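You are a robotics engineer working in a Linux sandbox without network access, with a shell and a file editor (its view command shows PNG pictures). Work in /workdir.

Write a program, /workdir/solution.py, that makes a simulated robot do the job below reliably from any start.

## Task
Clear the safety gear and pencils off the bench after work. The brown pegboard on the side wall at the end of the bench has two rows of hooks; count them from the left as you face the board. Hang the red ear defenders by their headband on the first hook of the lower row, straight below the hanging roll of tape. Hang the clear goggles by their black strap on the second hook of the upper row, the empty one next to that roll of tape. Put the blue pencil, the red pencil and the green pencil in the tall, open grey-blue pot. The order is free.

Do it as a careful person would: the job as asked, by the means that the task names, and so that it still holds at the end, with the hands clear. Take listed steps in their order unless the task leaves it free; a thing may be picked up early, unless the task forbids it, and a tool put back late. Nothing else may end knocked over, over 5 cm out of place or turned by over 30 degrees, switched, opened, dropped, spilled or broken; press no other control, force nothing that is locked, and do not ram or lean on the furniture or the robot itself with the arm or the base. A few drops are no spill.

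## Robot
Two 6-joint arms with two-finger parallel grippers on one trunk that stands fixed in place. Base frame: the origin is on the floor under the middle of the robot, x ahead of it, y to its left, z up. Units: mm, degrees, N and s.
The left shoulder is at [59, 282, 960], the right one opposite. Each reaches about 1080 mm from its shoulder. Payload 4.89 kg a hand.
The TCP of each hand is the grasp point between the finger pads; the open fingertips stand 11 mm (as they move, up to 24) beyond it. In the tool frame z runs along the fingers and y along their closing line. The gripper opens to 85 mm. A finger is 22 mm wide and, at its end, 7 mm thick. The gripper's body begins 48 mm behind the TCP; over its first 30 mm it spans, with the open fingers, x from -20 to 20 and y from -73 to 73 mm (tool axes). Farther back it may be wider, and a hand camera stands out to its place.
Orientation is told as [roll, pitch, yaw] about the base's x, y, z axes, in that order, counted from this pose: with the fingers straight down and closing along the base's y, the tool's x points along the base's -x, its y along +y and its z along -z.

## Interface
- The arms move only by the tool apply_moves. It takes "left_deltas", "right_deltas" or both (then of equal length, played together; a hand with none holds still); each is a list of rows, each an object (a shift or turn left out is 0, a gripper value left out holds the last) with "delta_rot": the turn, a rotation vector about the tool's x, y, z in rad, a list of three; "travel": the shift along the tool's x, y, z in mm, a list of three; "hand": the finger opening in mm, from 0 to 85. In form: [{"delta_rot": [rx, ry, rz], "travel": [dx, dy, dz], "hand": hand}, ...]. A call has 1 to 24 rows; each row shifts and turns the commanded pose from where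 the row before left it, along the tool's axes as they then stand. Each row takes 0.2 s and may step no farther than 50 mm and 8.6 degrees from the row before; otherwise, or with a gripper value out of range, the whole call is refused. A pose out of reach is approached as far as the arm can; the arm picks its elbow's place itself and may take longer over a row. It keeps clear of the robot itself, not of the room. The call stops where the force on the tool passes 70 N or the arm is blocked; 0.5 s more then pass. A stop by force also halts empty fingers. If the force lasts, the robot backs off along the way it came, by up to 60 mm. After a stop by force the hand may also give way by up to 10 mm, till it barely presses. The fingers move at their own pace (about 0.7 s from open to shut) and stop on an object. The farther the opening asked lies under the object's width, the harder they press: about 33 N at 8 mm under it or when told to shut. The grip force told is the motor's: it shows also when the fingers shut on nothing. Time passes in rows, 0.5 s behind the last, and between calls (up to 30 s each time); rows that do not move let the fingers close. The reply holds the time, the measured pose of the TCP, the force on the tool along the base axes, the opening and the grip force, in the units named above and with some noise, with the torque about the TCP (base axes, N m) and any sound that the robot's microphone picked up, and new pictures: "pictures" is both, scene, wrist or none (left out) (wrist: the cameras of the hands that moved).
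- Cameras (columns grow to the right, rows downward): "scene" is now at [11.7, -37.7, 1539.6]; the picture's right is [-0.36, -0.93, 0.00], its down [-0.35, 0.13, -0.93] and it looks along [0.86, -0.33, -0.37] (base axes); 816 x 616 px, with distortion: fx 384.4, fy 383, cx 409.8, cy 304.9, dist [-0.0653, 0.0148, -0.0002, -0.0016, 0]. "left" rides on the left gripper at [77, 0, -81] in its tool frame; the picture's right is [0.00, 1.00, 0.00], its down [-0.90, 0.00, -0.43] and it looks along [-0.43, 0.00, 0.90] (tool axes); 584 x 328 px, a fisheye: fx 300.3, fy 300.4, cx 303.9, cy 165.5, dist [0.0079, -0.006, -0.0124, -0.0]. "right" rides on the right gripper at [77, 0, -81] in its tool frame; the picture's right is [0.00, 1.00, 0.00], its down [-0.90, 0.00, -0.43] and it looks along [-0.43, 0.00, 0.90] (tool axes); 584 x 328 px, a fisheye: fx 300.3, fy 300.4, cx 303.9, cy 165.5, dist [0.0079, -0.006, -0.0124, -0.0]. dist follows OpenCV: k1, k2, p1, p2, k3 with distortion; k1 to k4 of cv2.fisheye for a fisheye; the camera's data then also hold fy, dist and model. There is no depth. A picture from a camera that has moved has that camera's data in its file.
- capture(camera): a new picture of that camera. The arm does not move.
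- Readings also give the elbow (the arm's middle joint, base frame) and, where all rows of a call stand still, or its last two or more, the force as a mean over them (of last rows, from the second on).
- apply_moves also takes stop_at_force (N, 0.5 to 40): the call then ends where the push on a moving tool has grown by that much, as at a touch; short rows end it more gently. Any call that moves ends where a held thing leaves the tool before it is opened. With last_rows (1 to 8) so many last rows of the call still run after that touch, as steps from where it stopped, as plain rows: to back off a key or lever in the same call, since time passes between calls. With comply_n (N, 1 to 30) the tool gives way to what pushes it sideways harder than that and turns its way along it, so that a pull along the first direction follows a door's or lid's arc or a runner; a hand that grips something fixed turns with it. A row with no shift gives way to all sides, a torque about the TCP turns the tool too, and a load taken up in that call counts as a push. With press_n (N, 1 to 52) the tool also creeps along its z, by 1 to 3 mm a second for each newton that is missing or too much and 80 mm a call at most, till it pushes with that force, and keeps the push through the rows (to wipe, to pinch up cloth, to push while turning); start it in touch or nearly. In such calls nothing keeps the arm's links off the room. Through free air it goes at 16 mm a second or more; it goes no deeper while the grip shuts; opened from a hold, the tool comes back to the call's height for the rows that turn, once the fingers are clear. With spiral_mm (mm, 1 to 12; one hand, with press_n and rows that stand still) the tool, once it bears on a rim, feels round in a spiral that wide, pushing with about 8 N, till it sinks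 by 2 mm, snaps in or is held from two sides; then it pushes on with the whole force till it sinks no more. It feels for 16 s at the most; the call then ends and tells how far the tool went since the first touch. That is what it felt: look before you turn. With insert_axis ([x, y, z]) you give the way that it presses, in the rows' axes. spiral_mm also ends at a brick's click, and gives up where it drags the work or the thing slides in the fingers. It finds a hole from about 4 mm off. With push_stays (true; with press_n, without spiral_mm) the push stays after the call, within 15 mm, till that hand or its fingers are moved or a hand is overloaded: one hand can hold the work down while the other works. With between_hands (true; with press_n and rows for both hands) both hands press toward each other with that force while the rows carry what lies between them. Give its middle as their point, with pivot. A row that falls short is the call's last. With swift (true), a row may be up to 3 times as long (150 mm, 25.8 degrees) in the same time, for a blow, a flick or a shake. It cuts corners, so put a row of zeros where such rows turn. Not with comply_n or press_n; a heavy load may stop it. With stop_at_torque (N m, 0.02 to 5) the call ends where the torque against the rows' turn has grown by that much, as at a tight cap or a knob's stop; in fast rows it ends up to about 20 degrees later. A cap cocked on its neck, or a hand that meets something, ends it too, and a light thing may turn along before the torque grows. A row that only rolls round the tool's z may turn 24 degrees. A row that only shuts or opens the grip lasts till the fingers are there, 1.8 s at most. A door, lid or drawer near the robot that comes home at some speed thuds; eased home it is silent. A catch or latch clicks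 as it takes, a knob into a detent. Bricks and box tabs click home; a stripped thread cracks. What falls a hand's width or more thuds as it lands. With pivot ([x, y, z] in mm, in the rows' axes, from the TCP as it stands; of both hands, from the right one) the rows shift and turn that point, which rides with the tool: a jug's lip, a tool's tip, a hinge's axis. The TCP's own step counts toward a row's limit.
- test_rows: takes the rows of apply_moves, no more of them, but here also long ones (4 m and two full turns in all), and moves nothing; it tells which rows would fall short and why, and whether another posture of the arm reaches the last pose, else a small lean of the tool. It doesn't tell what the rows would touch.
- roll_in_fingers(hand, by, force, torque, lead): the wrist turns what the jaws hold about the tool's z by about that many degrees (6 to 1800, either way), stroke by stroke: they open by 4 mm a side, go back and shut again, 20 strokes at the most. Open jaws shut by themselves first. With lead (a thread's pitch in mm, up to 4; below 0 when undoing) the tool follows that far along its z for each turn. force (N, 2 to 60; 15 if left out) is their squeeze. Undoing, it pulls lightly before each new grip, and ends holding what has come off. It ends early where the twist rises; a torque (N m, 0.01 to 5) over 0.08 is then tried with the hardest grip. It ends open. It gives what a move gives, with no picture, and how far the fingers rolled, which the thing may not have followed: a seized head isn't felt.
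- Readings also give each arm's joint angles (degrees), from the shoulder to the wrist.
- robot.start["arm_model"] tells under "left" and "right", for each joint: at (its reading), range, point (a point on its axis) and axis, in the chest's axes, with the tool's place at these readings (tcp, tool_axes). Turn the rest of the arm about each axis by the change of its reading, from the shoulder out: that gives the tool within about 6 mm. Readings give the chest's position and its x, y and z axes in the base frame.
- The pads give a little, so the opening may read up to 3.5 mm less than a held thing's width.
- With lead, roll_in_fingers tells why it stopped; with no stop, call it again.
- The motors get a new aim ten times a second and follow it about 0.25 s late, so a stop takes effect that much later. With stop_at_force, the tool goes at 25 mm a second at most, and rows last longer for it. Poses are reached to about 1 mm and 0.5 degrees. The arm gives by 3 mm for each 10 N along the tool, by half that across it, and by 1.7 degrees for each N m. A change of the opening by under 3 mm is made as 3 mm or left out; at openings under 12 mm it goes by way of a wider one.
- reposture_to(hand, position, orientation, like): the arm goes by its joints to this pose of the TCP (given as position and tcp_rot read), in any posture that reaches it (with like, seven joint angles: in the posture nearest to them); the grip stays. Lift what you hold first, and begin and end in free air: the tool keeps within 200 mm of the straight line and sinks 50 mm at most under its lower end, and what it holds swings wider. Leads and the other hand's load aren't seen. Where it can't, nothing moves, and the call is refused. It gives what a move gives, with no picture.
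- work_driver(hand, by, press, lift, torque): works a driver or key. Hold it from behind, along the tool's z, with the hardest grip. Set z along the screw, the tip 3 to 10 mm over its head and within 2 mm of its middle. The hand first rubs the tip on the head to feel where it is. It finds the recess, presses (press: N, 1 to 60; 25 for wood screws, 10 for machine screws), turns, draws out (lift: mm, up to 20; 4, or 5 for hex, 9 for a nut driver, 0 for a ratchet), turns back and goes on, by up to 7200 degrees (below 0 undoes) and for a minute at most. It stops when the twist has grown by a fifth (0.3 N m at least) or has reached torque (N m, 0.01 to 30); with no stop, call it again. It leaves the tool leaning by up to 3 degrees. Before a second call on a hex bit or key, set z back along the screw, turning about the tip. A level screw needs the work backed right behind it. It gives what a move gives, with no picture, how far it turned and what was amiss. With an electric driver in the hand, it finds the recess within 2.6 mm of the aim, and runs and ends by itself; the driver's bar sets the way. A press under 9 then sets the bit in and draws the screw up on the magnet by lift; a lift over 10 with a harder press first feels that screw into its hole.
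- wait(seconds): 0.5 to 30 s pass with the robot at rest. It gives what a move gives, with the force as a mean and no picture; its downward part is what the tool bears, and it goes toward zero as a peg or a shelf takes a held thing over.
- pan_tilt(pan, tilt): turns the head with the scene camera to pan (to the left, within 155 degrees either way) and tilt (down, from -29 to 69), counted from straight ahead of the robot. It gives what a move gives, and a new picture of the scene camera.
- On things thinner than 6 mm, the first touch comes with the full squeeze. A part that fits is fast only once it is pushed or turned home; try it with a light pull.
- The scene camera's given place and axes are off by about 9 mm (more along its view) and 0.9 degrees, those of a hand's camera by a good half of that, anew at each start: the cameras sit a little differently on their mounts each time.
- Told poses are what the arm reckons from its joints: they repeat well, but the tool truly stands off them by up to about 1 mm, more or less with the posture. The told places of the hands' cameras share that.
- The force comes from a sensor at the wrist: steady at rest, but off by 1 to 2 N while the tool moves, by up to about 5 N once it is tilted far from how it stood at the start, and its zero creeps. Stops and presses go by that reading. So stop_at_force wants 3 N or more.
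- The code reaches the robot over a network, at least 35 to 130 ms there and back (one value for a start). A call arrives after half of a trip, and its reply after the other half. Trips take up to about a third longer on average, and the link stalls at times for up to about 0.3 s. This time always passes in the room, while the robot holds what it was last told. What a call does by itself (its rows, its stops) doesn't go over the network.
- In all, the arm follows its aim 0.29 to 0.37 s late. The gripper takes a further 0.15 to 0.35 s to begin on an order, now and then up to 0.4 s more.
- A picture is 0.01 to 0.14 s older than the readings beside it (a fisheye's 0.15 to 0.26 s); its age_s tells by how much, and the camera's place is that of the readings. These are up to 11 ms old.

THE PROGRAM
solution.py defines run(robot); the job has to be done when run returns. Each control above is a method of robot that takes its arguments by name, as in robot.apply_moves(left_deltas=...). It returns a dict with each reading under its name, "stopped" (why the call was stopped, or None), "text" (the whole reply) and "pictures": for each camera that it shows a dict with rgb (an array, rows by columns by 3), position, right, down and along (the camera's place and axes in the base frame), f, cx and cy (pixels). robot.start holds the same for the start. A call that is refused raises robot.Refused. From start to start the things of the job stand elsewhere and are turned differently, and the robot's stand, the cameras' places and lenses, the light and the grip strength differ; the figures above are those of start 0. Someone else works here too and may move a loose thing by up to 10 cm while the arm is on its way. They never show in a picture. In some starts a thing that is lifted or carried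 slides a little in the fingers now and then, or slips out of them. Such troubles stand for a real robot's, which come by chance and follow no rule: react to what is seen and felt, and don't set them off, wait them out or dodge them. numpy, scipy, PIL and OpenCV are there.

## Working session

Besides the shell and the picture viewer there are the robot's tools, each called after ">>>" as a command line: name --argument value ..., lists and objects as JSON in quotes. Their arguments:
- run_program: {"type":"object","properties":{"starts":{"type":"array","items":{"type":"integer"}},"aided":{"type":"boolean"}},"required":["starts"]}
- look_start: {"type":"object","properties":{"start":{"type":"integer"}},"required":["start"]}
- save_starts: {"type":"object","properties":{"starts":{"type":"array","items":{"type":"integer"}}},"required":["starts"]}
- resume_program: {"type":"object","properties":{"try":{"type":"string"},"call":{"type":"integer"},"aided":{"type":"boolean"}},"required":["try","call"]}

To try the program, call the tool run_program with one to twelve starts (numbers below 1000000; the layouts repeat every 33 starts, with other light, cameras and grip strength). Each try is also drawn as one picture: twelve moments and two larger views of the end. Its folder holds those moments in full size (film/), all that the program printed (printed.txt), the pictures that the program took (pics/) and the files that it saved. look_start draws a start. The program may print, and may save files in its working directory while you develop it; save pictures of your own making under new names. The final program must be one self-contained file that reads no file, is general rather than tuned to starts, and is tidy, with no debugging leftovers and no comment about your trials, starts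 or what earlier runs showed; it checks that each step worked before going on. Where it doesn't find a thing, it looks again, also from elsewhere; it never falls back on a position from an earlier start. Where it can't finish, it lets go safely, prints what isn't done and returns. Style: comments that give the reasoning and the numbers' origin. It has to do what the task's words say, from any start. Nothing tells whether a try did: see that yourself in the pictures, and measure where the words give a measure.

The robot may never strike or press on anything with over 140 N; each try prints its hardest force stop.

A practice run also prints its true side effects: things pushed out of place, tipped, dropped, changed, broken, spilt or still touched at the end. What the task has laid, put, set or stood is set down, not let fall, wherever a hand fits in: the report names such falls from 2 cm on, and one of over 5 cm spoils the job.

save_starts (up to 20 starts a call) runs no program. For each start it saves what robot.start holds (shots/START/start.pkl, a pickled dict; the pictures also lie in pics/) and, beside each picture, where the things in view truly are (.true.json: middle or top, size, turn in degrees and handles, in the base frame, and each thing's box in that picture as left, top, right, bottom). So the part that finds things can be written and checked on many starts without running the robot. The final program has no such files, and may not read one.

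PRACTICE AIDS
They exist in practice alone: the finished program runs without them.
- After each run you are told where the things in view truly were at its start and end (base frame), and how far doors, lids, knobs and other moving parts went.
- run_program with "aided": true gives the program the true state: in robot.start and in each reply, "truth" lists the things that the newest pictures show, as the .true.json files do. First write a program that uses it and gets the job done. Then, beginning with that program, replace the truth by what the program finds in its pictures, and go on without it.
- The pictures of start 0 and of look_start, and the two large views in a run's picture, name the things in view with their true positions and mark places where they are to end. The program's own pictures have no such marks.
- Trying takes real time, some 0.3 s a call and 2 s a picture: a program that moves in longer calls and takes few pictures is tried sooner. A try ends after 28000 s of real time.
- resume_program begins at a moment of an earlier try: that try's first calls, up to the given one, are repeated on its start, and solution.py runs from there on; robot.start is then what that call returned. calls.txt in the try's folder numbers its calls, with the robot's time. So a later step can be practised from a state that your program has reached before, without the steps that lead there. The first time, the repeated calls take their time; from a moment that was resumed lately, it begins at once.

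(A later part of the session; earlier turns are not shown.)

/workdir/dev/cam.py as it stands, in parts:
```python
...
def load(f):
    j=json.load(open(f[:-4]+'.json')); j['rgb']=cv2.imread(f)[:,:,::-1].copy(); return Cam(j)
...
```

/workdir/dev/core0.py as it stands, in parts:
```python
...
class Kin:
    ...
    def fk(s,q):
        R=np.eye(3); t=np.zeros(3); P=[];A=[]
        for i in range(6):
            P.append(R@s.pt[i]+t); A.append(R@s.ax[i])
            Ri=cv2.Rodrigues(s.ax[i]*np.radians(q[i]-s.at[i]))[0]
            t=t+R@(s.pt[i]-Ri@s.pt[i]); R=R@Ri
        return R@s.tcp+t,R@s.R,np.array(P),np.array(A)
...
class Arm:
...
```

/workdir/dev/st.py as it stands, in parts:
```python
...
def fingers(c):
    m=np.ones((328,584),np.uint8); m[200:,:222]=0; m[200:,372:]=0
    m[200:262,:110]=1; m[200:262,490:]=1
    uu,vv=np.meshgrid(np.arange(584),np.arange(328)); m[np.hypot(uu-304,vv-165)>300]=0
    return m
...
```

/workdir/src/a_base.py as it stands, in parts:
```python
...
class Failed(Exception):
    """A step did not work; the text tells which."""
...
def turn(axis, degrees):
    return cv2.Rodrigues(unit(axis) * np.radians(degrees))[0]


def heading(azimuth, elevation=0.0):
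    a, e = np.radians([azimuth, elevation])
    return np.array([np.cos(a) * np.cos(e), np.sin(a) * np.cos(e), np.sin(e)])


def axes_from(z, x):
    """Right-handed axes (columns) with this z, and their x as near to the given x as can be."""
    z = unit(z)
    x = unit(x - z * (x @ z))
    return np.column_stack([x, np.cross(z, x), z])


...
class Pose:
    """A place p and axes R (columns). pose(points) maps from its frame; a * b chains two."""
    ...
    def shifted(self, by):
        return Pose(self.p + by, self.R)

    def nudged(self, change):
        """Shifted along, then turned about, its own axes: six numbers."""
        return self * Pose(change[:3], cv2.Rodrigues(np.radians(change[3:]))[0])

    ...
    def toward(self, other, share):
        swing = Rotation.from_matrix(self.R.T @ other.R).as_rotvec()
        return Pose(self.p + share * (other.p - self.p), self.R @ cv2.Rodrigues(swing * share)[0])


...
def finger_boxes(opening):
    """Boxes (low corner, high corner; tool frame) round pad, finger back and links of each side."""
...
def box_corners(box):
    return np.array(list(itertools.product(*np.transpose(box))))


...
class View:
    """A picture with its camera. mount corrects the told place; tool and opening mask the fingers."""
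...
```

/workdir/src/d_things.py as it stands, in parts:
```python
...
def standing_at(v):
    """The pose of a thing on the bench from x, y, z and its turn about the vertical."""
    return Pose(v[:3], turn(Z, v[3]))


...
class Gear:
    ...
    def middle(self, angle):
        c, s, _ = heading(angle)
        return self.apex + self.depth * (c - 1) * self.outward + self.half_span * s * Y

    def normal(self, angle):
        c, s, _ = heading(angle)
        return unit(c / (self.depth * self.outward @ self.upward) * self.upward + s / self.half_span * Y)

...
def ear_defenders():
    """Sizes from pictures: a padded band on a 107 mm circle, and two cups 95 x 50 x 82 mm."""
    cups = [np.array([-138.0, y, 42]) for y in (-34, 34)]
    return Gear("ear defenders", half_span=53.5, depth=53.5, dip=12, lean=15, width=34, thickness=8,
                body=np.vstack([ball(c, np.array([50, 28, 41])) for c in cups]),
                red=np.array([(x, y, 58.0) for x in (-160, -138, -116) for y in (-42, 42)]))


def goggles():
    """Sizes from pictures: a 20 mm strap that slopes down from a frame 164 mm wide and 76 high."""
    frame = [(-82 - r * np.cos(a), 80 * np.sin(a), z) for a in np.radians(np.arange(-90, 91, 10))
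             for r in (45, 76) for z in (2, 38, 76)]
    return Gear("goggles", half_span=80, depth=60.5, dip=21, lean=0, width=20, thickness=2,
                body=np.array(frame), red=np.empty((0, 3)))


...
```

View /workdir/pics/s.png

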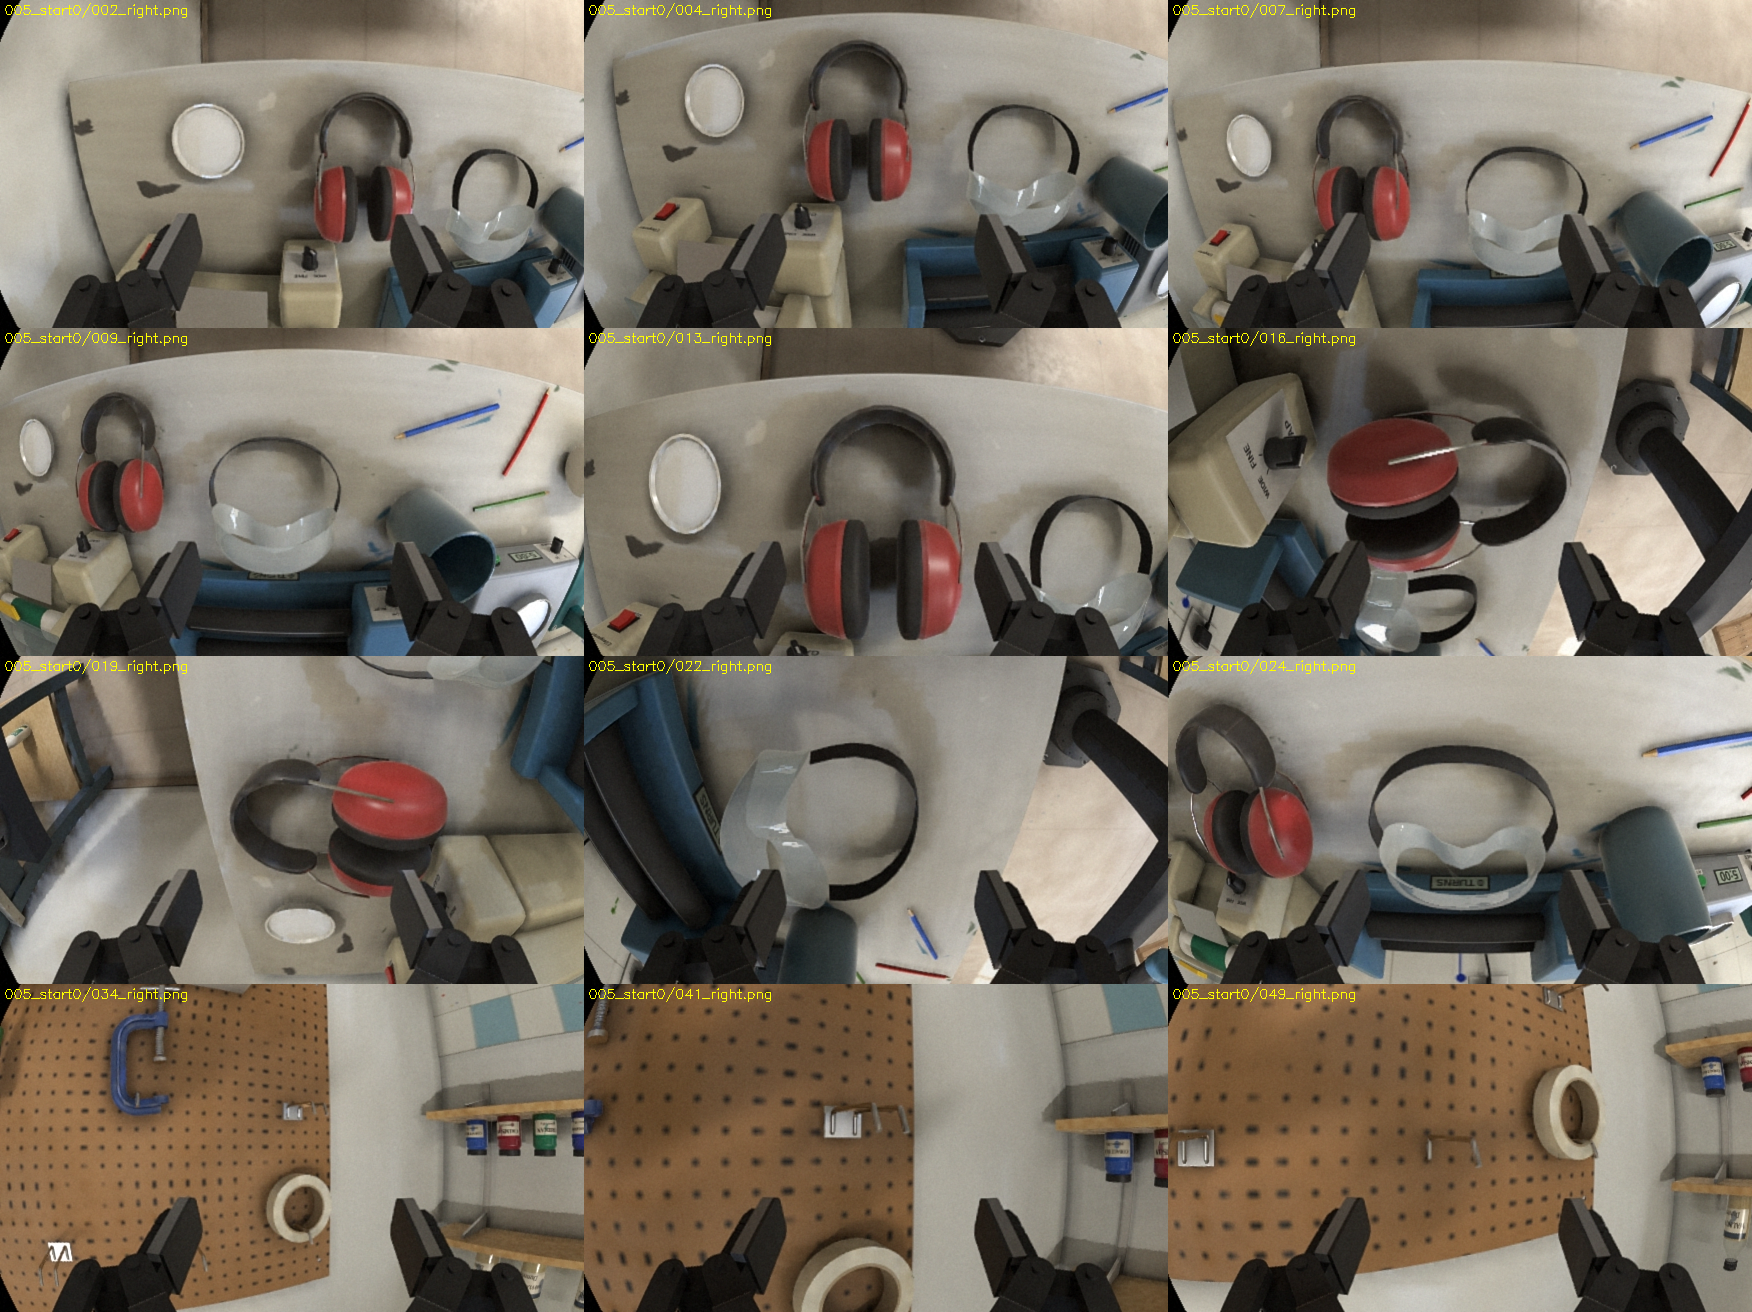

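```bash
cd /workdir; cp solution.py dev/collect.py; python - <<'E'
import pickle,json
s=pickle.load(open('shots/0/start.pkl','rb'))
print(json.dumps(s['arm_model']['left']))
E
cat dev/core0.py > solution.py; cat >> solution.py <<'E'

def run(robot):
    A=Arm(robot,'right'); k=A.kin
    def rows_to(q,n=8):
        p,R=A.p,A.R; rows=[]
        for s in np.linspace(0,1,n+1)[1:]:
            p2,R2,_,_=k.fk(A.q+s*(q-A.q))
            rows.append({'travel':(R.T@(p2-p)).tolist(),'delta_rot':Rot.from_matrix(R.T@R2).as_rotvec().tolist()}); p,R=p2,R2
        return rows
    seen=set()
    for base in ([-22,20,50,70],[-22,20,50,20],[-22,20,50,130],[-35,5,30,60]):
        print(base,k.fk(np.r_[base,150,0])[0].round())
        for j5 in (120,130,140,150,160,168):
            line=''
            for j6 in range(-170,171,20):
                r=robot.test_rows(right_deltas=rows_to(np.r_[base,j5,j6]))
                bad=any('short' in key for key in r)
                line+='X' if bad else '.'
                if bad and len(seen)<6 and j6%50==0: seen.add(r['text']); print(j5,j6,r['text'])
            print(j5,line)
    print(r)
E
```

```text
{"at": [0.52, -3.79, 0.0, 80.9, 77.11, 90.0, 0.5], "range": [[-170.0, 170.0], [-95.0, 112.0], [0.0, 0.0], [2.0, 164.0], [-66.0, 273.0], [-170.0, 170.0], [-175.0, 175.0]], "point": [[60.0, 420.0, 0.0], [58.8, 282.0, 0.0], [58.8, 282.0, 0.0], [31.8, 413.3, 424.1], [413.9, 409.8, 511.5], [412.8, 282.8, 511.5], [512.8, 281.9, 411.5]], "axis": [[0.0, 0.0, -1.0], [0.0091, 1.0, 0.0], [0.0, 0.0, 0.0], [0.0091, 1.0, 0.0], [-0.0091, -1.0, 0.0], [1.0, -0.0091, -0.0001], [0.0001, -0.0001, 1.0]], "slides": [false, false, false, false, false, false, false], "tcp": [512.8, 281.9, 269.5], "tool_axes": [[-1.0, 0.0003, 0.0001], [0.0003, 1.0, 0.0001], [-0.0001, 0.0001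, -1.0]]}
```

>>> run_program --starts '[0]'

```text
start 0: the program ran to its end; ended at 22 s after 432 calls; force stops 0; side effects: none; picture: runs/007_start0/film.png
truly, at the start (base frame, mm): ear defenders middle [750.0, -370.0, 891.0], turned 90.0 degrees; safety goggles middle [809.0, -153.0, 887.0], turned 88.0 degrees; top second tool board hook top [551.0, -778.0, 1656.0], turned -180.0 degrees; worn pencil middle [702.0, 79.0, 854.0], turned -70.0 degrees; blue brush pot middle [846.0, 50.0, 920.0], turned 164.0 degrees; worn pencil middle [699.0, 232.0, 854.0], turned 151.0 degrees; worn pencil middle [817.0, 230.0, 854.0], turned 100.0 degrees; porcelain mill jar middle [750.0, 404.0, 895.0], turned 90.0 degrees
truly, at the end (base frame, mm): ear defenders middle [750.0, -370.0, 891.0], turned 90.0 degrees; safety goggles middle [809.0, -153.0, 887.0], turned 88.0 degrees; top second tool board hook top [551.0, -778.0, 1656.0], turned -180.0 degrees; worn pencil middle [702.0, 79.0, 854.0], turned -70.0 degrees; blue brush pot middle [846.0, 50.0, 920.0], turned 164.0 degrees; worn pencil middle [699.0, 232.0, 854.0], turned 151.0 degrees; worn pencil middle [817.0, 230.0, 854.0], turned 100.0 degrees; porcelain mill jar middle [750.0, 404.0, 895.0], turned 90.0 degrees
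[-22, 20, 50, 70] [ 601. -720. 1372.]
120 ..................
130 ..................
140 ..................
150 ..................
160 -150 right hand would fall short: row 7, 8 (row 7: the arm would meet the robot's body; short by 10.0 mm and 3.0 degrees; no clear posture reaches the last pose from here; it does with the tool turned by [11.0, -7.0, 7.0] degrees about the base axes)
160 50 right hand would fall short: row 7, 8 (row 7: the arm would meet the robot's body; short by 15.0 mm and 3.0 degrees; no clear posture reaches the last pose from here; it does with the tool turned by [7.0, -7.0, 11.0] degrees about the base axes)
160 .XXXX.....XXXX....
168 -150 right hand would fall short: row 7, 8 (row 7: the arm would meet the robot's body; short by 56.0 mm and 18.0 degrees; no clear posture reaches the last pose from here; it does with the tool turned by [11.0, -6.0, 7.0] degrees about the base axes)
168 50 right hand would fall short: row 7, 8 (row 7: the arm would meet the robot's body; short by 56.0 mm and 11.0 degrees; no clear posture reaches the last pose from here; it does with the tool turned by [8.0, -6.0, 11.0] degrees about the base axes)
168 XXXXXX....XXXXX...
[-22, 20, 50, 20] [ 482. -672. 1339.]
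120 ..................
130 ..................
140 ..................
150 50 right hand would fall short: row 8 (row 8: the arm would meet the robot's body; short by 27.0 mm and 4.0 degrees; no clear posture reaches the last pose from here; it does with the tool turned by [11.0, -11.0, -1.0] degrees about the base axes)
150 ..XXXX.....XXXX...
160 -150 right hand would fall short: row 7, 8 (row 7: the arm would meet the robot's body; short by 25.0 mm and 11.0 degrees; another posture of the arm reaches the last pose)
160 .XXXXX.....XXXX...
168 XXXXXXX...XXXXXX..
[-22, 20, 50, 130] [ 652. -741. 1519.]
120 ..................
130 ..................
140 ..................
150 .XXX......XXX.....
160 XXXXX.....XXXXX...
168 XXXXXX....XXXXX...
[-35, 5, 30, 60] [ 347. -714. 1637.]
120 ..................
130 ..................
140 ..................
150 ..................
160 .XXXX.....XXXX....
168 XXXXXX....XXXXX...
{'stopped': None, 'text': 'every row is in reach', 'every row is in reach': '', 'pictures': {}}
```

```bash
cd /workdir; df -h . | tail -1; cat > src/e_arm.py <<'E'


# ---------------------------------------------------------------- arms

class Slipped(Failed):
    """The held thing has left the fingers."""


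class Arm:
    """One arm: its kinematics in the posture it starts in (elbow up), its readings and its moves."""

    # From arm_model: upper arm, forearm, the wrist's offsets to the side and ahead, wrist to TCP.
    UPPER, FORE, SIDE, AHEAD, HAND = 425.0, 392.2, 133.5, 100.0, 242.0
    # Joint ranges with a margin. The elbow stays off its full stretch and the fifth joint off the
    # straight wrist; beyond 145 degrees the gripper would fold against the forearm.
    LIMITS = np.array([(-100, 100), (-85, 100), (14, 155), (-58, 265), (18, 145), (-170, 170)])

    def __init__(self, robot, side):
        self.robot, self.side, self.mount = robot, side, np.zeros(6)
        self.base = np.add(robot.start["chest position"], robot.start["arm_model"][side]["point"][0])
        self.mirror = np.diag([1, -np.sign(self.base[1]), 1])    # the left arm mirrors the right
        self.read(robot.start)

    def read(self, reply):
        told = {key[len(self.side) + 1:]: value for key, value in reply.items() if key.startswith(self.side)}
        self.pose = Pose(told["position"],
                         Rotation.from_euler("xyz", told["tcp_rot"], degrees=True).as_matrix() @ DOWN)
        self.joints, self.opening = np.delete(told["joint angles"], 2), told["grip_width"]

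    def forward(self, q):
        """The tool's pose, and the places of the elbow, the three wrist joints and the TCP."""
        wrist = turn(Y, q[1] + q[2] - q[3])
        R = wrist @ turn(X, 90 - q[4]) @ DOWN @ turn(Z, q[5])
        links = [self.UPPER * turn(Y, q[1]) @ Z, self.FORE * turn(Y, q[1] + q[2]) @ Z, self.SIDE * Y,
                 self.AHEAD * wrist @ X, self.HAND * R @ Z]
        frame = self.mirror @ turn(Z, q[0])
        chain = self.base + np.cumsum(links, 0) @ frame.T
        return Pose(chain[-1], frame @ R @ self.mirror), chain

    def solve(self, pose):
        """The joint angles for a tool pose; None where it is out of reach."""
        R = self.mirror @ pose.R @ self.mirror
        wrist = self.mirror @ (pose.p - self.base) - self.HAND * R[:, 2]
        if np.hypot(*wrist[:2]) < 2 * self.SIDE:
            return None
        swing = np.arctan2(wrist[1], wrist[0]) - np.arcsin(self.SIDE / np.hypot(*wrist[:2]))
        back = turn(Z, -np.degrees(swing))
        R, wrist = back @ R, back @ wrist
        pitch = np.arctan2(-R[0, 2], -R[2, 2])
        ahead = heading(0, -np.degrees(pitch))
        out, _, up = wrist - self.AHEAD * ahead
        elbow = np.arccos(np.clip((out ** 2 + up ** 2 - self.UPPER ** 2 - self.FORE ** 2)
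                                  / (2 * self.UPPER * self.FORE), -1, 1))
        shoulder = np.arctan2(out, up) - np.arctan2(self.FORE * np.sin(elbow),
                                                    self.UPPER + self.FORE * np.cos(elbow))
        q = np.degrees([swing, shoulder, elbow, shoulder + elbow - pitch, np.arccos(np.clip(R[1, 2], -1, 1)),
                        np.arctan2(ahead @ R[:, 1], -ahead @ R[:, 0])])
        q[3] = (q[3] + 75) % 360 - 75
        return q if (np.clip(q, *self.LIMITS.T) == q).all() else None

    def strain(self, poses):
        """For a short straight move through these poses: 0 well inside the joints' limits, 1 at a
        limit, infinite beyond one. The spare 15 degrees leave room for later corrections."""
        joints = [self.solve(pose) for pose in poses]
        if any(q is None for q in joints) or np.ptp(joints, axis=0).max() > 120:
            return np.inf
        spare = np.minimum(joints - self.LIMITS[:, 0], self.LIMITS[:, 1] - joints).min()
        return max(0.0, 1 - spare / 15) ** 2

    def play(self, rows, **options):
        reply = self.robot.apply_moves(**{self.side + "_deltas": rows}, **options)
        self.read(reply)
        return reply

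    def follow(self, poses, step=35.0, touch=None):
        """Goes through the poses in straight lines, step mm a row. With touch (N) it ends at a
        push that hard and returns True; any other stop is a failure."""
        dense = [self.pose]
        for pose in poses:
            start, (distance, angle) = dense[-1], dense[-1].gap(pose)
            count = int(max(distance / step, angle / min(7.0, step / 3))) + 1
            dense += [start.toward(pose, (i + 1) / count) for i in range(count)]
        for first in range(1, len(dense), 22):
            part = [self.pose] + dense[first:first + 22]
            rows = [dict(travel=(a.R.T @ (b.p - a.p)).tolist(),
                         delta_rot=Rotation.from_matrix(a.R.T @ b.R).as_rotvec().tolist())
                    for a, b in zip(part, part[1:])]
            # Two still rows let the arm, which runs 0.35 s late, arrive before it is read.
            stopped = self.play(rows + [{}, {}], **({"stop_at_force": touch} if touch else {}))["stopped"]
            if stopped:
                print("   stopped:", stopped)
                if touch:
                    return True
                raise Failed(f"the {self.side} arm was stopped: {stopped}")
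            if np.any(np.greater(self.pose.gap(part[-1]), (8, 3))):
                raise Failed(f"the {self.side} arm fell short")
        return False

    def grip(self, opening):
        self.play([dict(hand=float(opening)), {}, {}])

    def look(self):
        """A picture with the arm at rest; it is up to 0.26 s older than the readings."""
        picture = self.play([{}], pictures="wrist")["pictures"][self.side]
        return View(picture, self.mount, self.pose, self.opening)
E
cat > dev/t5.py <<'E'
exec(open('/workdir/dev/env.py').read())
class R: start=pickle.load(open('/workdir/shots/0/start.pkl','rb'))
A={s:Arm(R,s) for s in('left','right')}
D=pickle.load(open('/workdir/runs/006_start25/data.pkl','rb'))
for k,rs in D.items():
    for r in rs:
        for s,a in A.items():
            if s not in r['pictures']: continue
            a.read(r); q=a.solve(a.pose); print(k,s,np.round(a.forward(a.joints)[0].gap(a.pose),1),None if q is None else np.abs(q-a.joints).max().round(1),a.joints)
E
python dev/t5.py
```

```text
/dev/vda        252G  1.7G   80G   3% /
calR right [0.7 0.1] 0.1 [ 4.  28.2 50.9 58.6 88.8  3.7]
calR right [0.8 0.1] 0.2 [-12.4  17.9  65.7  63.4  94.2 -11.7]
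calL left [0.4 0.1] 0.1 [ 4.  28.  51.2 59.  88.7  3.7]
calL left [1.  0.1] 0.1 [-12.3  18.   65.5  63.2  94.4 -11.5]
right right [1.1 0.1] 0.1 [-24.1   2.2  74.4  88.1  85.  -23.6]
right right [0.4 0.1] 0.1 [-15.9  -7.3  90.   94.8  86.6 -15.7]
right right [0.4 0.1] 0.1 [-4.   2.7 74.1 89.5 88.8 -3.9]
right right [0.9 0.1] 0.1 [ 7.  -1.9 85.1 95.5 91.6  6.9]
right right [0.2 0.1] 0.1 [15.5 11.9 63.4 87.3 93.3 15.1]
right right [1.3 0. ] 0.1 [26.  11.4 70.3 92.8 95.5 25.5]
far right [0.4 0.1] None [  5.1 -20.9  87.1 120.3 148.8  30.3]
far right [1.3 0.1] None [  2.3  -7.3  65.  116.6 148.7  26.9]
far right [0.7 0. ] None [  1.6  -1.5  71.1 129.5 147.8  26.5]
low right [0.5 0.2] None [-15.3  19.5  51.  124.7 145.4  30.6]
low right [0.5 0.1] 0.0 [-22.   11.1  87.9 195.5 125.7  -3.7]
low right [1.  0.1] 0.1 [-36.8  -1.5  78.2 147.6  93.    1. ]
up right [1. 0.] 0.2 [-20.2   4.4  51.1 131.7 144.8  11.2]
up right [1.2 0.1] 0.3 [-35.3 -11.3  83.2 171.2 112.9  -3.6]
up right [0.9 0.1] None [-63.2 -14.7  63.8 126.9  67.1  -5.1]
left left [0.7 0.1] 0.1 [-19.8   1.8  74.7  88.1  85.6 -19.4]
left left [0.7 0.1] 0.1 [-10.8  -7.   89.9  95.4  87.7 -10.6]
left left [0.8 0.1] 0.1 [ 0.7  4.1 72.6 89.4 90.2  0.7]
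left left [0.4 0.1] 0.0 [11.7  0.4 82.9 95.6 92.6 11.4]
left left [0.9 0.1] 0.1 [19.2 15.  59.5 86.1 93.9 18.8]
left left [0.5 0.1] 0.1 [29.5 15.  65.8 91.9 96.1 29. ]
left left [0.5 0.1] 0.0 [33.7 36.  27.7 74.3 96.9 33.1]
```

```bash
cd /workdir; cat > dev/t6.py <<'E'
exec(open('/workdir/dev/env.py').read())
class R: start=pickle.load(open('/workdir/shots/0/start.pkl','rb'))
A=Arm(R,'right')
B=np.column_stack([-X,-Y,Z])
def grip(g,angle,lean,flip):
    n=g.normal(angle); tow=-np.sign(angle)*np.cross(g.across,n)
    R=axes_from(-g.across,flip*tow)@turn(Y,lean*flip)
    return Pose(g.middle(angle)-8*R[:,2],R)
def hung(g,hook,yaw,tilt,lift=0):
    R=turn(Z,yaw)@np.column_stack([Z,-X,-Y])@turn(Y,-tilt)
    return hook*Pose(np.array([0,-50,4+g.thickness/2+lift])-R@g.apex,R)
for g,dx,z in((ear_defenders(),178,1446),(goggles(),0,1649)):
  print(g.name)
  for ang in(-55,55):
   for flip in(1,-1):
    for lean in(-20,0,20):
     for yaw in(0,15):
      out=[]
      for x,y in((501,-828),(551,-828),(501,-928)):
        hook=Pose([x+dx,y,z],B); T=hung(g,hook,yaw,10)*grip(g,ang,lean,flip); q=A.solve(T)
        out.append('-'.ljust(32) if q is None else str(q.round().astype(int)).ljust(32))
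      print(ang,flip,lean,yaw,T.R[:,2].round(2),*out)
E
python dev/t6.py
```

```text
ear defenders
-55 1 -20 0 [-0.2  -0.91 -0.36] -                                -                                -                               
-55 1 -20 15 [ 0.05 -0.93 -0.36] -                                -                                [-35  22  55 136 137 167]       
-55 1 0 0 [ 0.   -1.   -0.09] -                                -                                -                               
-55 1 0 15 [ 0.26 -0.96 -0.09] [-29  14  78 175 136 150]        [-26  21  69 173 139 151]        [-38  19  72 175 127 149]       
-55 1 20 0 [ 0.2  -0.96  0.2 ] [-27  23  76 207 140 130]        [-25  30  65 205 142 129]        [-36  27  71 203 131 134]       
-55 1 20 15 [ 0.44 -0.88  0.2 ] [-34  15  87 206 119 138]        [-30  22  78 204 122 137]        [-43  20  81 203 110 140]       
-55 -1 -20 0 [-0.2  -0.91 -0.36] -                                -                                -                               
-55 -1 -20 15 [ 0.05 -0.93 -0.36] [-27  16  63 131 144  -5]        -                                [-35  22  55 136 137 -13]       
-55 -1 0 0 [ 0.   -1.   -0.09] -                                -                                -                               
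-55 -1 0 15 [ 0.26 -0.96 -0.09] [-29  14  78 175 136 -30]        [-26  21  69 173 139 -29]        [-38  19  72 175 127 -31]       
-55 -1 20 0 [ 0.2  -0.96  0.2 ] [-27  23  76 207 140 -50]        [-25  30  65 205 142 -51]        [-36  27  71 203 131 -46]       
-55 -1 20 15 [ 0.44 -0.88  0.2 ] [-34  15  87 206 119 -42]        [-30  22  78 204 122 -43]        [-43  20  81 203 110 -40]       
55 1 -20 0 [ 0.2  -0.91 -0.36] [ -24   25   52  133  139 -116]  [ -22   34   38  127  140 -115]  [ -32   31   43  135  132 -122] 
55 1 -20 15 [ 0.43 -0.83 -0.36] [ -28   17   63  145  123 -128]  [ -25   25   52  141  125 -127]  [ -36   23   56  145  115 -132] 
55 1 0 0 [ 0.   -1.   -0.09] -                                -                                -                               
55 1 0 15 [ 0.26 -0.96 -0.09] [ -23   26   63  170  142 -139]  [ -21   34   50  166  144 -138]  [ -31   30   56  169  134 -140] 
55 1 20 0 [-0.2  -0.96  0.2 ] -                                -                                -                               
55 1 20 15 [ 0.06 -0.98  0.2 ] -                                -                                -                               
55 -1 -20 0 [ 0.2  -0.91 -0.36] [-24  25  52 133 139  64]        [-22  34  38 127 140  65]        [-32  31  43 135 132  58]       
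55 -1 -20 15 [ 0.43 -0.83 -0.36] [-28  17  63 145 123  52]        [-25  25  52 141 125  53]        [-36  23  56 145 115  48]       
55 -1 0 0 [ 0.   -1.   -0.09] -                                -                                -                               
55 -1 0 15 [ 0.26 -0.96 -0.09] [-23  26  63 170 142  41]        [-21  34  50 166 144  42]        [-31  30  56 169 134  40]       
55 -1 20 0 [-0.2  -0.96  0.2 ] -                                -                                -                               
55 -1 20 15 [ 0.06 -0.98  0.2 ] -                                -                                -                               
goggles
-55 1 -20 0 [-0.24 -0.97 -0.08] -                                -                                -                               
-55 1 -20 15 [ 0.02 -1.   -0.08] [-38   0  65 148 141 141]        -                                [-49   6  59 149 130 140]       
-55 1 0 0 [ 0.   -0.98  0.17] [-36   2  72 181 143 122]        -                                [-47   7  67 178 132 126]       
-55 1 0 15 [ 0.25 -0.95  0.17] [-46  -6  81 176 118 130]        [-40   1  74 177 124 128]        [-57   1  74 175 108 132]       
-55 1 20 0 [ 0.24 -0.88  0.4 ] [-46  -4  86 199 116 118]        [-40   3  79 200 121 115]        [-56   3  79 197 107 123]       
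-55 1 20 15 [ 0.46 -0.79  0.4 ] [-59  -9  90 195  91 130]        [-51  -2  85 196  98 127]        [-67   1  82 196  83 134]       
-55 -1 -20 0 [-0.24 -0.97 -0.08] -                                -                                -                               
-55 -1 -20 15 [ 0.02 -1.   -0.08] [-38   0  65 148 141 -39]        -                                [-49   6  59 149 130 -40]       
-55 -1 0 0 [ 0.   -0.98  0.17] [-36   2  72 181 143 -58]        -                                [-47   7  67 178 132 -54]       
-55 -1 0 15 [ 0.25 -0.95  0.17] [-46  -6  81 176 118 -50]        [-40   1  74 177 124 -52]        [-57   1  74 175 108 -48]       
-55 -1 20 0 [ 0.24 -0.88  0.4 ] [-46  -4  86 199 116 -62]        [-40   3  79 200 121 -65]        [-56   3  79 197 107 -57]       
-55 -1 20 15 [ 0.46 -0.79  0.4 ] [-59  -9  90 195  91 -50]        [-51  -2  85 196  98 -53]        [-67   1  82 196  83 -46]       
55 1 -20 0 [ 0.24 -0.97 -0.08] [ -31   10   54  148  135 -132]  [ -28   18   44  145  138 -131]  [ -41   16   47  147  125 -133] 
55 1 -20 15 [ 0.48 -0.87 -0.08] [ -37    2   64  151  114 -134]  [ -33    9   56  150  118 -134]  [ -47    8   57  150  104 -135] 
55 1 0 0 [ 0.   -0.98  0.17] -                                -                                [ -36   28   39  174  143 -149] 
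55 1 0 15 [ 0.25 -0.95  0.17] [ -30   11   63  178  134 -145]  [ -27   19   53  176  137 -146]  [ -40   15   58  175  124 -142] 
55 1 20 0 [-0.24 -0.88  0.4 ] -                                -                                -                               
55 1 20 15 [-0.   -0.92  0.4 ] [ -27   27   45  207  145 -169]  -                                [ -37   30   42  199  138 -159] 
55 -1 -20 0 [ 0.24 -0.97 -0.08] [-31  10  54 148 135  48]        [-28  18  44 145 138  49]        [-41  16  47 147 125  47]       
55 -1 -20 15 [ 0.48 -0.87 -0.08] [-37   2  64 151 114  46]        [-33   9  56 150 118  46]        [-47   8  57 150 104  45]       
55 -1 0 0 [ 0.   -0.98  0.17] -                                -                                [-36  28  39 174 143  31]       
55 -1 0 15 [ 0.25 -0.95  0.17] [-30  11  63 178 134  35]        [-27  19  53 176 137  34]        [-40  15  58 175 124  38]       
55 -1 20 0 [-0.24 -0.88  0.4 ] -                                -                                -                               
55 -1 20 15 [-0.   -0.92  0.4 ] [-27  27  45 207 145  11]        -                                [-37  30  42 199 138  21]       
```

```bash
cd /workdir; cat > dev/x1.py <<'E'

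def run(robot):
    A=Arm(robot,'right'); T=robot.start['truth']; get=lambda n:[t for t in T if n in t['name']]
    B=np.column_stack([-X,-Y,Z])
    hk=np.array(get('top second')[0]['top'])+[0,-50,-7]
    def grip(g,angle,lean,flip,op):
        n=g.normal(angle); tow=-np.sign(angle)*np.cross(g.across,n)
        R=axes_from(-g.across,flip*tow)@turn(Y,lean*flip)
        P=Pose(g.middle(angle)-6*R[:,2],R)
        low=min(P(box_corners(b))[:,2].min() for o in(0,op) for b in finger_boxes(o))
        return P.shifted(max(0,3-low)*g.across)
    def hung(g,hook,yaw,tilt,lift=0,out=50):
        R=turn(Z,yaw)@np.column_stack([Z,-X,-Y])@turn(Y,-tilt)
        return hook*Pose(np.array([0,-out,4+g.thickness/2+lift])-R@g.apex,R)
    def joint(goal,step=35):
        q=A.solve(goal); A.follow([A.forward(A.joints+s*(q-A.joints))[0] for s in np.linspace(0,1,13)[1:]],step)
    def st(tag):
        r=robot.wait(seconds=0.6); print(tag,r['clock'],r['right_position'],'w',r['right_grip_width'],r['right_finger_force'],'F',r.get('right_mean force'),r['right_wrist_force'],r['right_moment'])
    def show(n):
        r=robot.capture(camera='scene'); print([t for t in r['truth'] if n in t['name']])
    robot.pan_tilt(pan=-35,tilt=15)
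    for g,n,ap,hook,yaw in((ear_defenders(),'ear',88,hk+[177.8,0,-203.2],10),(goggles(),'gogg',78,hk,5)):
        t=get(n)[0]; g.pose=standing_at([*t['centre'][:2],850,t['yaw']+90])*Pose([ap,0,0],np.eye(3)); hook=Pose(hook,B)
        G=grip(g,-55,12,1,30); P=g.pose*G
        A.grip(30); joint(P.nudged([0,0,-140,0,0,0])); A.look()
        A.follow([P.nudged([0,0,-60,0,0,0])]); A.look(); st('pre')
        A.follow([P],8,touch=6); A.look(); st('at')
        A.grip(0); st('shut'); A.look()
        A.follow([P.shifted(30*Z)],8); st('lift'); A.look()
        A.follow([P.shifted([-60,0,230])],25); st('high'); A.look(); show(n)
        joint(hung(g,hook,yaw,10,34,230)*G,25); st('prehang'); A.look(); show(n)
        A.follow([hung(g,hook,yaw,10,34,130)*G],20); A.look()
        A.follow([hung(g,hook,yaw,10,34,50)*G],8,touch=6); st('over'); A.look(); show(n)
        A.follow([hung(g,hook,yaw,10,8,50)*G],5,touch=6); st('near')
        print('expected',(hung(g,hook,yaw,10,0,50)*G).p)
        print(A.follow([hung(g,hook,yaw,10,-12,50)*G],1.5,touch=4)); st('touch'); A.look(); show(n)
        A.grip(28); st('open'); A.look()
        A.follow([A.pose.shifted(60*Y)],6,touch=8); A.look()
        A.follow([A.pose.shifted(100*Y)],20); A.look()
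        joint(Pose([480,-350,1250],DOWN)); show(n)
E
cat src/*.py dev/x1.py > solution.py
```

```text
(no output)
```

>>> run_program --starts '[0]' --aided true

```text
start 0: the program crashed; ended at 30 s after 20 calls; force stops 0; side effects: ear defenders is still touched; picture: runs/008_start0/film.png
truly, at the start (base frame, mm): ear defenders middle [750.0, -370.0, 891.0], turned 90.0 degrees; safety goggles middle [809.0, -153.0, 887.0], turned 88.0 degrees; top second tool board hook top [551.0, -778.0, 1656.0], turned -180.0 degrees; worn pencil middle [702.0, 79.0, 854.0], turned -70.0 degrees; blue brush pot middle [846.0, 50.0, 920.0], turned 164.0 degrees; worn pencil middle [699.0, 232.0, 854.0], turned 151.0 degrees; worn pencil middle [817.0, 230.0, 854.0], turned 100.0 degrees; porcelain mill jar middle [750.0, 404.0, 895.0], turned 90.0 degrees
truly, at the end (base frame, mm): ear defenders middle [686.0, -370.0, 1122.0], turned 88.0 degrees; bottom left tool board hook top [728.0, -778.0, 1453.0], turned -180.0 degrees; safety goggles middle [809.0, -153.0, 887.0], turned 88.0 degrees; top second tool board hook top [551.0, -778.0, 1656.0], turned -180.0 degrees; worn pencil middle [702.0, 79.0, 854.0], turned -70.0 degrees; blue brush pot middle [846.0, 50.0, 920.0], turned 164.0 degrees; worn pencil middle [699.0, 232.0, 854.0], turned 151.0 degrees; worn pencil middle [817.0, 230.0, 854.0], turned 100.0 degrees; three roll mill gap dial middle [856.0, -438.0, 925.0], turned to 0.0 degrees (shut 0.0, open 60.0); catch dish middle [718.0, -570.0, 860.0], turned 90.0 degrees; feed roller of the mill middle [962.0, -550.0, 1012.0], turned to 0.0 degrees (shut 0.0, open 360.0); porcelain mill jar middle [750.0, 404.0, 895.0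], turned 90.0 degrees; front jar roller middle [982.0, -167.0, 915.0], turned to 0.0 degrees (shut 0.0, open 360.0)
truly, parts that move: three roll mill gap dial turns from 0 (shut) to 60 (open) degrees: 0 at the start, 0 to 0 on the way, 0 at the end; front jar roller turns from 0 (shut) to 360 (open) degrees: 0 at the start, 0 to 0 on the way, 0 at the end; feed roller of the mill turns from 0 (shut) to 360 (open) degrees: 0 at the start, 0 to 0 on the way, 0 at the end; milling tool drawer slides from 0 (shut) to 335 (open) mm: 0 at the start, 0 to 0 on the way, 0 at the end; jar mill speed dial turns from 0 (shut) to 120 (open) degrees: 0 at the start, 0 to 0 on the way, 0 at the end; three roll mill run switch turns from -7 (shut) to 7 (open) degrees: -7 at the start, -7 to -7 on the way, -7 at the end; roller guard turns from 0 (shut) to 95 (open) degrees: -0 at the start, -0 to -0 on the way, -0 at the end; back jar roller turns from 0 (shut) to 360 (open) degrees: 0 at the start, 0 to 0 on the way, 0 at the end
pre 11.7 [677.3, -318.3, 938.7] w 30.4 0.1 F [-1.08, 0.73, 0.46] [-1.2, 0.7, 0.5] [-0.1, -0.15, 0.03]
at 17.3 [683.3, -325.7, 879.6] w 30.4 0.1 F [-1.68, 0.17, 0.75] [-1.5, 0.3, 0.4] [-0.03, -0.22, 0.03]
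shut 20.4 [683.3, -325.7, 879.3] w 10.4 32.5 F [-1.18, 0.49, 0.77] [-1.3, 0.6, 0.9] [0.04, -0.04, 0.02]
lift 24.4 [683.6, -325.0, 909.5] w 10.4 32.7 F [-0.94, 0.14, -2.84] [-0.9, 0.3, -2.8] [0.05, 0.09, -0.01]
high 29.4 [621.8, -325.5, 1108.5] w 10.4 32.2 F [-0.83, 1.23, -2.78] [-0.7, 1.3, -2.8] [-0.08, 0.11, -0.03]
[{'name': 'ear defenders', 'centre': [686.0, -370.0, 1122.0], 'size': [126.0, 191.0, 82.0], 'yaw': 88.0, 'tilt': 1, 'foot_top_z': [1078.0, 1165.0], 'handles': [[597.0, -368.0, 1096.0]]}]
Traceback (most recent call last):
  File "solution.py", line 834, in run
    joint(hung(g,hook,yaw,10,34,230)*G,25); st('prehang'); A.look(); show(n)
    ~~~~~^^^^^^^^^^^^^^^^^^^^^^^^^^^^^^^^^
  File "solution.py", line 819, in joint
    q=A.solve(goal); A.follow([A.forward(A.joints+s*(q-A.joints))[0] for s in np.linspace(0,1,13)[1:]],step)
                                                     ~^~~~~~~~~
TypeError: unsupported operand type(s) for -: 'NoneType' and 'float'
```

```bash
cd /workdir; sed -i 's/joint(hung(g,hook,yaw,10,34,230)\*G,25)/joint(hung(g,hook,yaw+15,10,34,200).shifted(-30*X)*G,25)/; s/-203.2\],10)/-203.2],12)/' dev/x1.py; cat src/*.py dev/x1.py > solution.py
```

```text
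(no output)
```

>>> run_program --starts '[0]' --aided true

```text
start 0: the program ran to its end; ended at 165 s after 95 calls; force stops 0; side effects: none; picture: runs/009_start0/film.png
truly, at the start (base frame, mm): ear defenders middle [750.0, -370.0, 891.0], turned 90.0 degrees; safety goggles middle [809.0, -153.0, 887.0], turned 88.0 degrees; top second tool board hook top [551.0, -778.0, 1656.0], turned -180.0 degrees; worn pencil middle [702.0, 79.0, 854.0], turned -70.0 degrees; blue brush pot middle [846.0, 50.0, 920.0], turned 164.0 degrees; worn pencil middle [699.0, 232.0, 854.0], turned 151.0 degrees; worn pencil middle [817.0, 230.0, 854.0], turned 100.0 degrees; porcelain mill jar middle [750.0, 404.0, 895.0], turned 90.0 degrees
truly, at the end (base frame, mm): ear defenders middle [727.0, -766.0, 1369.0], turned -166.0 degrees; safety goggles middle [550.0, -762.0, 1579.0], turned -174.0 degrees; top second tool board hook top [551.0, -778.0, 1656.0], turned -180.0 degrees; worn pencil middle [702.0, 79.0, 854.0], turned -70.0 degrees; blue brush pot middle [846.0, 50.0, 920.0], turned 164.0 degrees; worn pencil middle [699.0, 232.0, 854.0], turned 151.0 degrees; worn pencil middle [817.0, 230.0, 854.0], turned 100.0 degrees; porcelain mill jar middle [750.0, 404.0, 895.0], turned 90.0 degrees
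truly, parts that move: three roll mill gap dial turns from 0 (shut) to 60 (open) degrees: 0 at the start, 0 to 0 on the way, 0 at the end; front jar roller turns from 0 (shut) to 360 (open) degrees: 0 at the start, 0 to 0 on the way, 0 at the end; feed roller of the mill turns from 0 (shut) to 360 (open) degrees: 0 at the start, 0 to 0 on the way, 0 at the end; milling tool drawer slides from 0 (shut) to 335 (open) mm: 0 at the start, 0 to 0 on the way, 0 at the end; jar mill speed dial turns from 0 (shut) to 120 (open) degrees: 0 at the start, 0 to 0 on the way, 0 at the end; three roll mill run switch turns from -7 (shut) to 7 (open) degrees: -7 at the start, -7 to -7 on the way, -7 at the end; roller guard turns from 0 (shut) to 95 (open) degrees: -0 at the start, -0 to -0 on the way, -0 at the end; back jar roller turns from 0 (shut) to 360 (open) degrees: 0 at the start, 0 to 0 on the way, 0 at the end
: [728.0, -767.0, 1369.0], 'size': [126.0, 191.0, 82.0], 'yaw': -166.0, 'tilt': 100, 'foot_top_z': [1266.0, 1472.0], 'handles': [[727.0, -776.0, 1461.0]]}]
open 61.9 [683.2, -779.3, 1433.9] w 28.3 0.1 F [-3.23, 0.54, -1.09] [-3.2, 0.4, -1.1] [-0.07, 0.09, 0.4]
[{'name': 'ear defenders', 'centre': [727.0, -766.0, 1369.0], 'size': [126.0, 191.0, 82.0], 'yaw': -166.0, 'tilt': 99, 'foot_top_z': [1266.0, 1472.0], 'handles': [[727.0, -776.0, 1461.0]]}]
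pre 93.3 [767.5, -76.6, 937.2] w 28.3 0.1 F [-0.17, -0.01, 0.13] [-0.1, 0.0, 0.1] [-0.01, -0.01, 0.02]
at 99.0 [758.2, -85.1, 878.8] w 28.3 0.1 F [-0.75, 0.54, 0.04] [-0.7, 0.7, -0.2] [-0.1, -0.08, 0.03]
shut 101.8 [758.1, -85.2, 878.7] w 5.6 31.2 F [-0.9, 0.77, 0.25] [-1.0, 0.9, 0.1] [-0.09, -0.1, 0.03]
lift 105.9 [758.7, -84.4, 908.7] w 5.6 31.4 F [-0.12, 0.27, -0.83] [-0.3, 0.2, -0.8] [0.02, 0.03, 0.0]
high 110.9 [697.7, -85.1, 1108.7] w 5.6 31.0 F [-0.1, 0.26, -1.58] [0.1, 0.3, -1.5] [0.0, 0.1, -0.01]
[{'name': 'safety goggles', 'centre': [749.0, -151.0, 1118.0], 'size': [164.0, 159.0, 76.0], 'yaw': 89.0, 'tilt': 1, 'foot_top_z': [1078.0, 1157.0]}]
prehang 126.1 [453.6, -637.6, 1660.3] w 5.6 31.2 F [-2.4, -1.01, -2.5] [-2.4, -1.0, -2.3] [-0.17, 0.2, 0.31]
[{'name': 'safety goggles', 'centre': [514.0, -615.0, 1607.0], 'size': [164.0, 159.0, 76.0], 'yaw': -159.0, 'tilt': 100, 'foot_top_z': [1522.0, 1692.0]}]
over 135.4 [483.4, -770.3, 1661.0] w 5.6 31.8 F [-3.42, 0.0, -2.65] [-3.6, -0.3, -2.5] [-0.17, 0.28, 0.46]
[{'name': 'safety goggles', 'centre': [548.0, -764.0, 1607.0], 'size': [164.0, 159.0, 76.0], 'yaw': -174.0, 'tilt': 100, 'foot_top_z': [1521.0, 1693.0]}]
near 139.9 [483.4, -770.2, 1634.3] w 5.6 31.3 F [-2.9, -0.26, -2.19] [-3.1, -0.3, -2.3] [-0.15, 0.27, 0.4]
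expected [ 483.60960481 -769.70049067 1626.1504516 ]
   stopped: stopped in row 5 (right hand): the force on the tool changed by as much as was asked; the commanded pose now lies on the row's line, as far along as the tool got
True
touch 142.7 [483.1, -769.8, 1631.7] w 5.6 31.5 F [-3.32, -0.56, -2.21] [-3.4, -0.5, -2.3] [-0.2, 0.23, 0.41]
[{'name': 'safety goggles', 'centre': [548.0, -764.0, 1579.0], 'size': [164.0, 159.0, 76.0], 'yaw': -174.0, 'tilt': 100, 'foot_top_z': [1494.0, 1664.0]}]
open 146.8 [483.1, -769.9, 1631.0] w 27.9 0.1 F [-3.27, -0.51, -2.09] [-3.3, -0.5, -2.0] [-0.19, 0.19, 0.4]
[{'name': 'safety goggles', 'centre': [550.0, -762.0, 1579.0], 'size': [164.0, 159.0, 76.0], 'yaw': -174.0, 'tilt': 100, 'foot_top_z': [1493.0, 1665.0]}]
```

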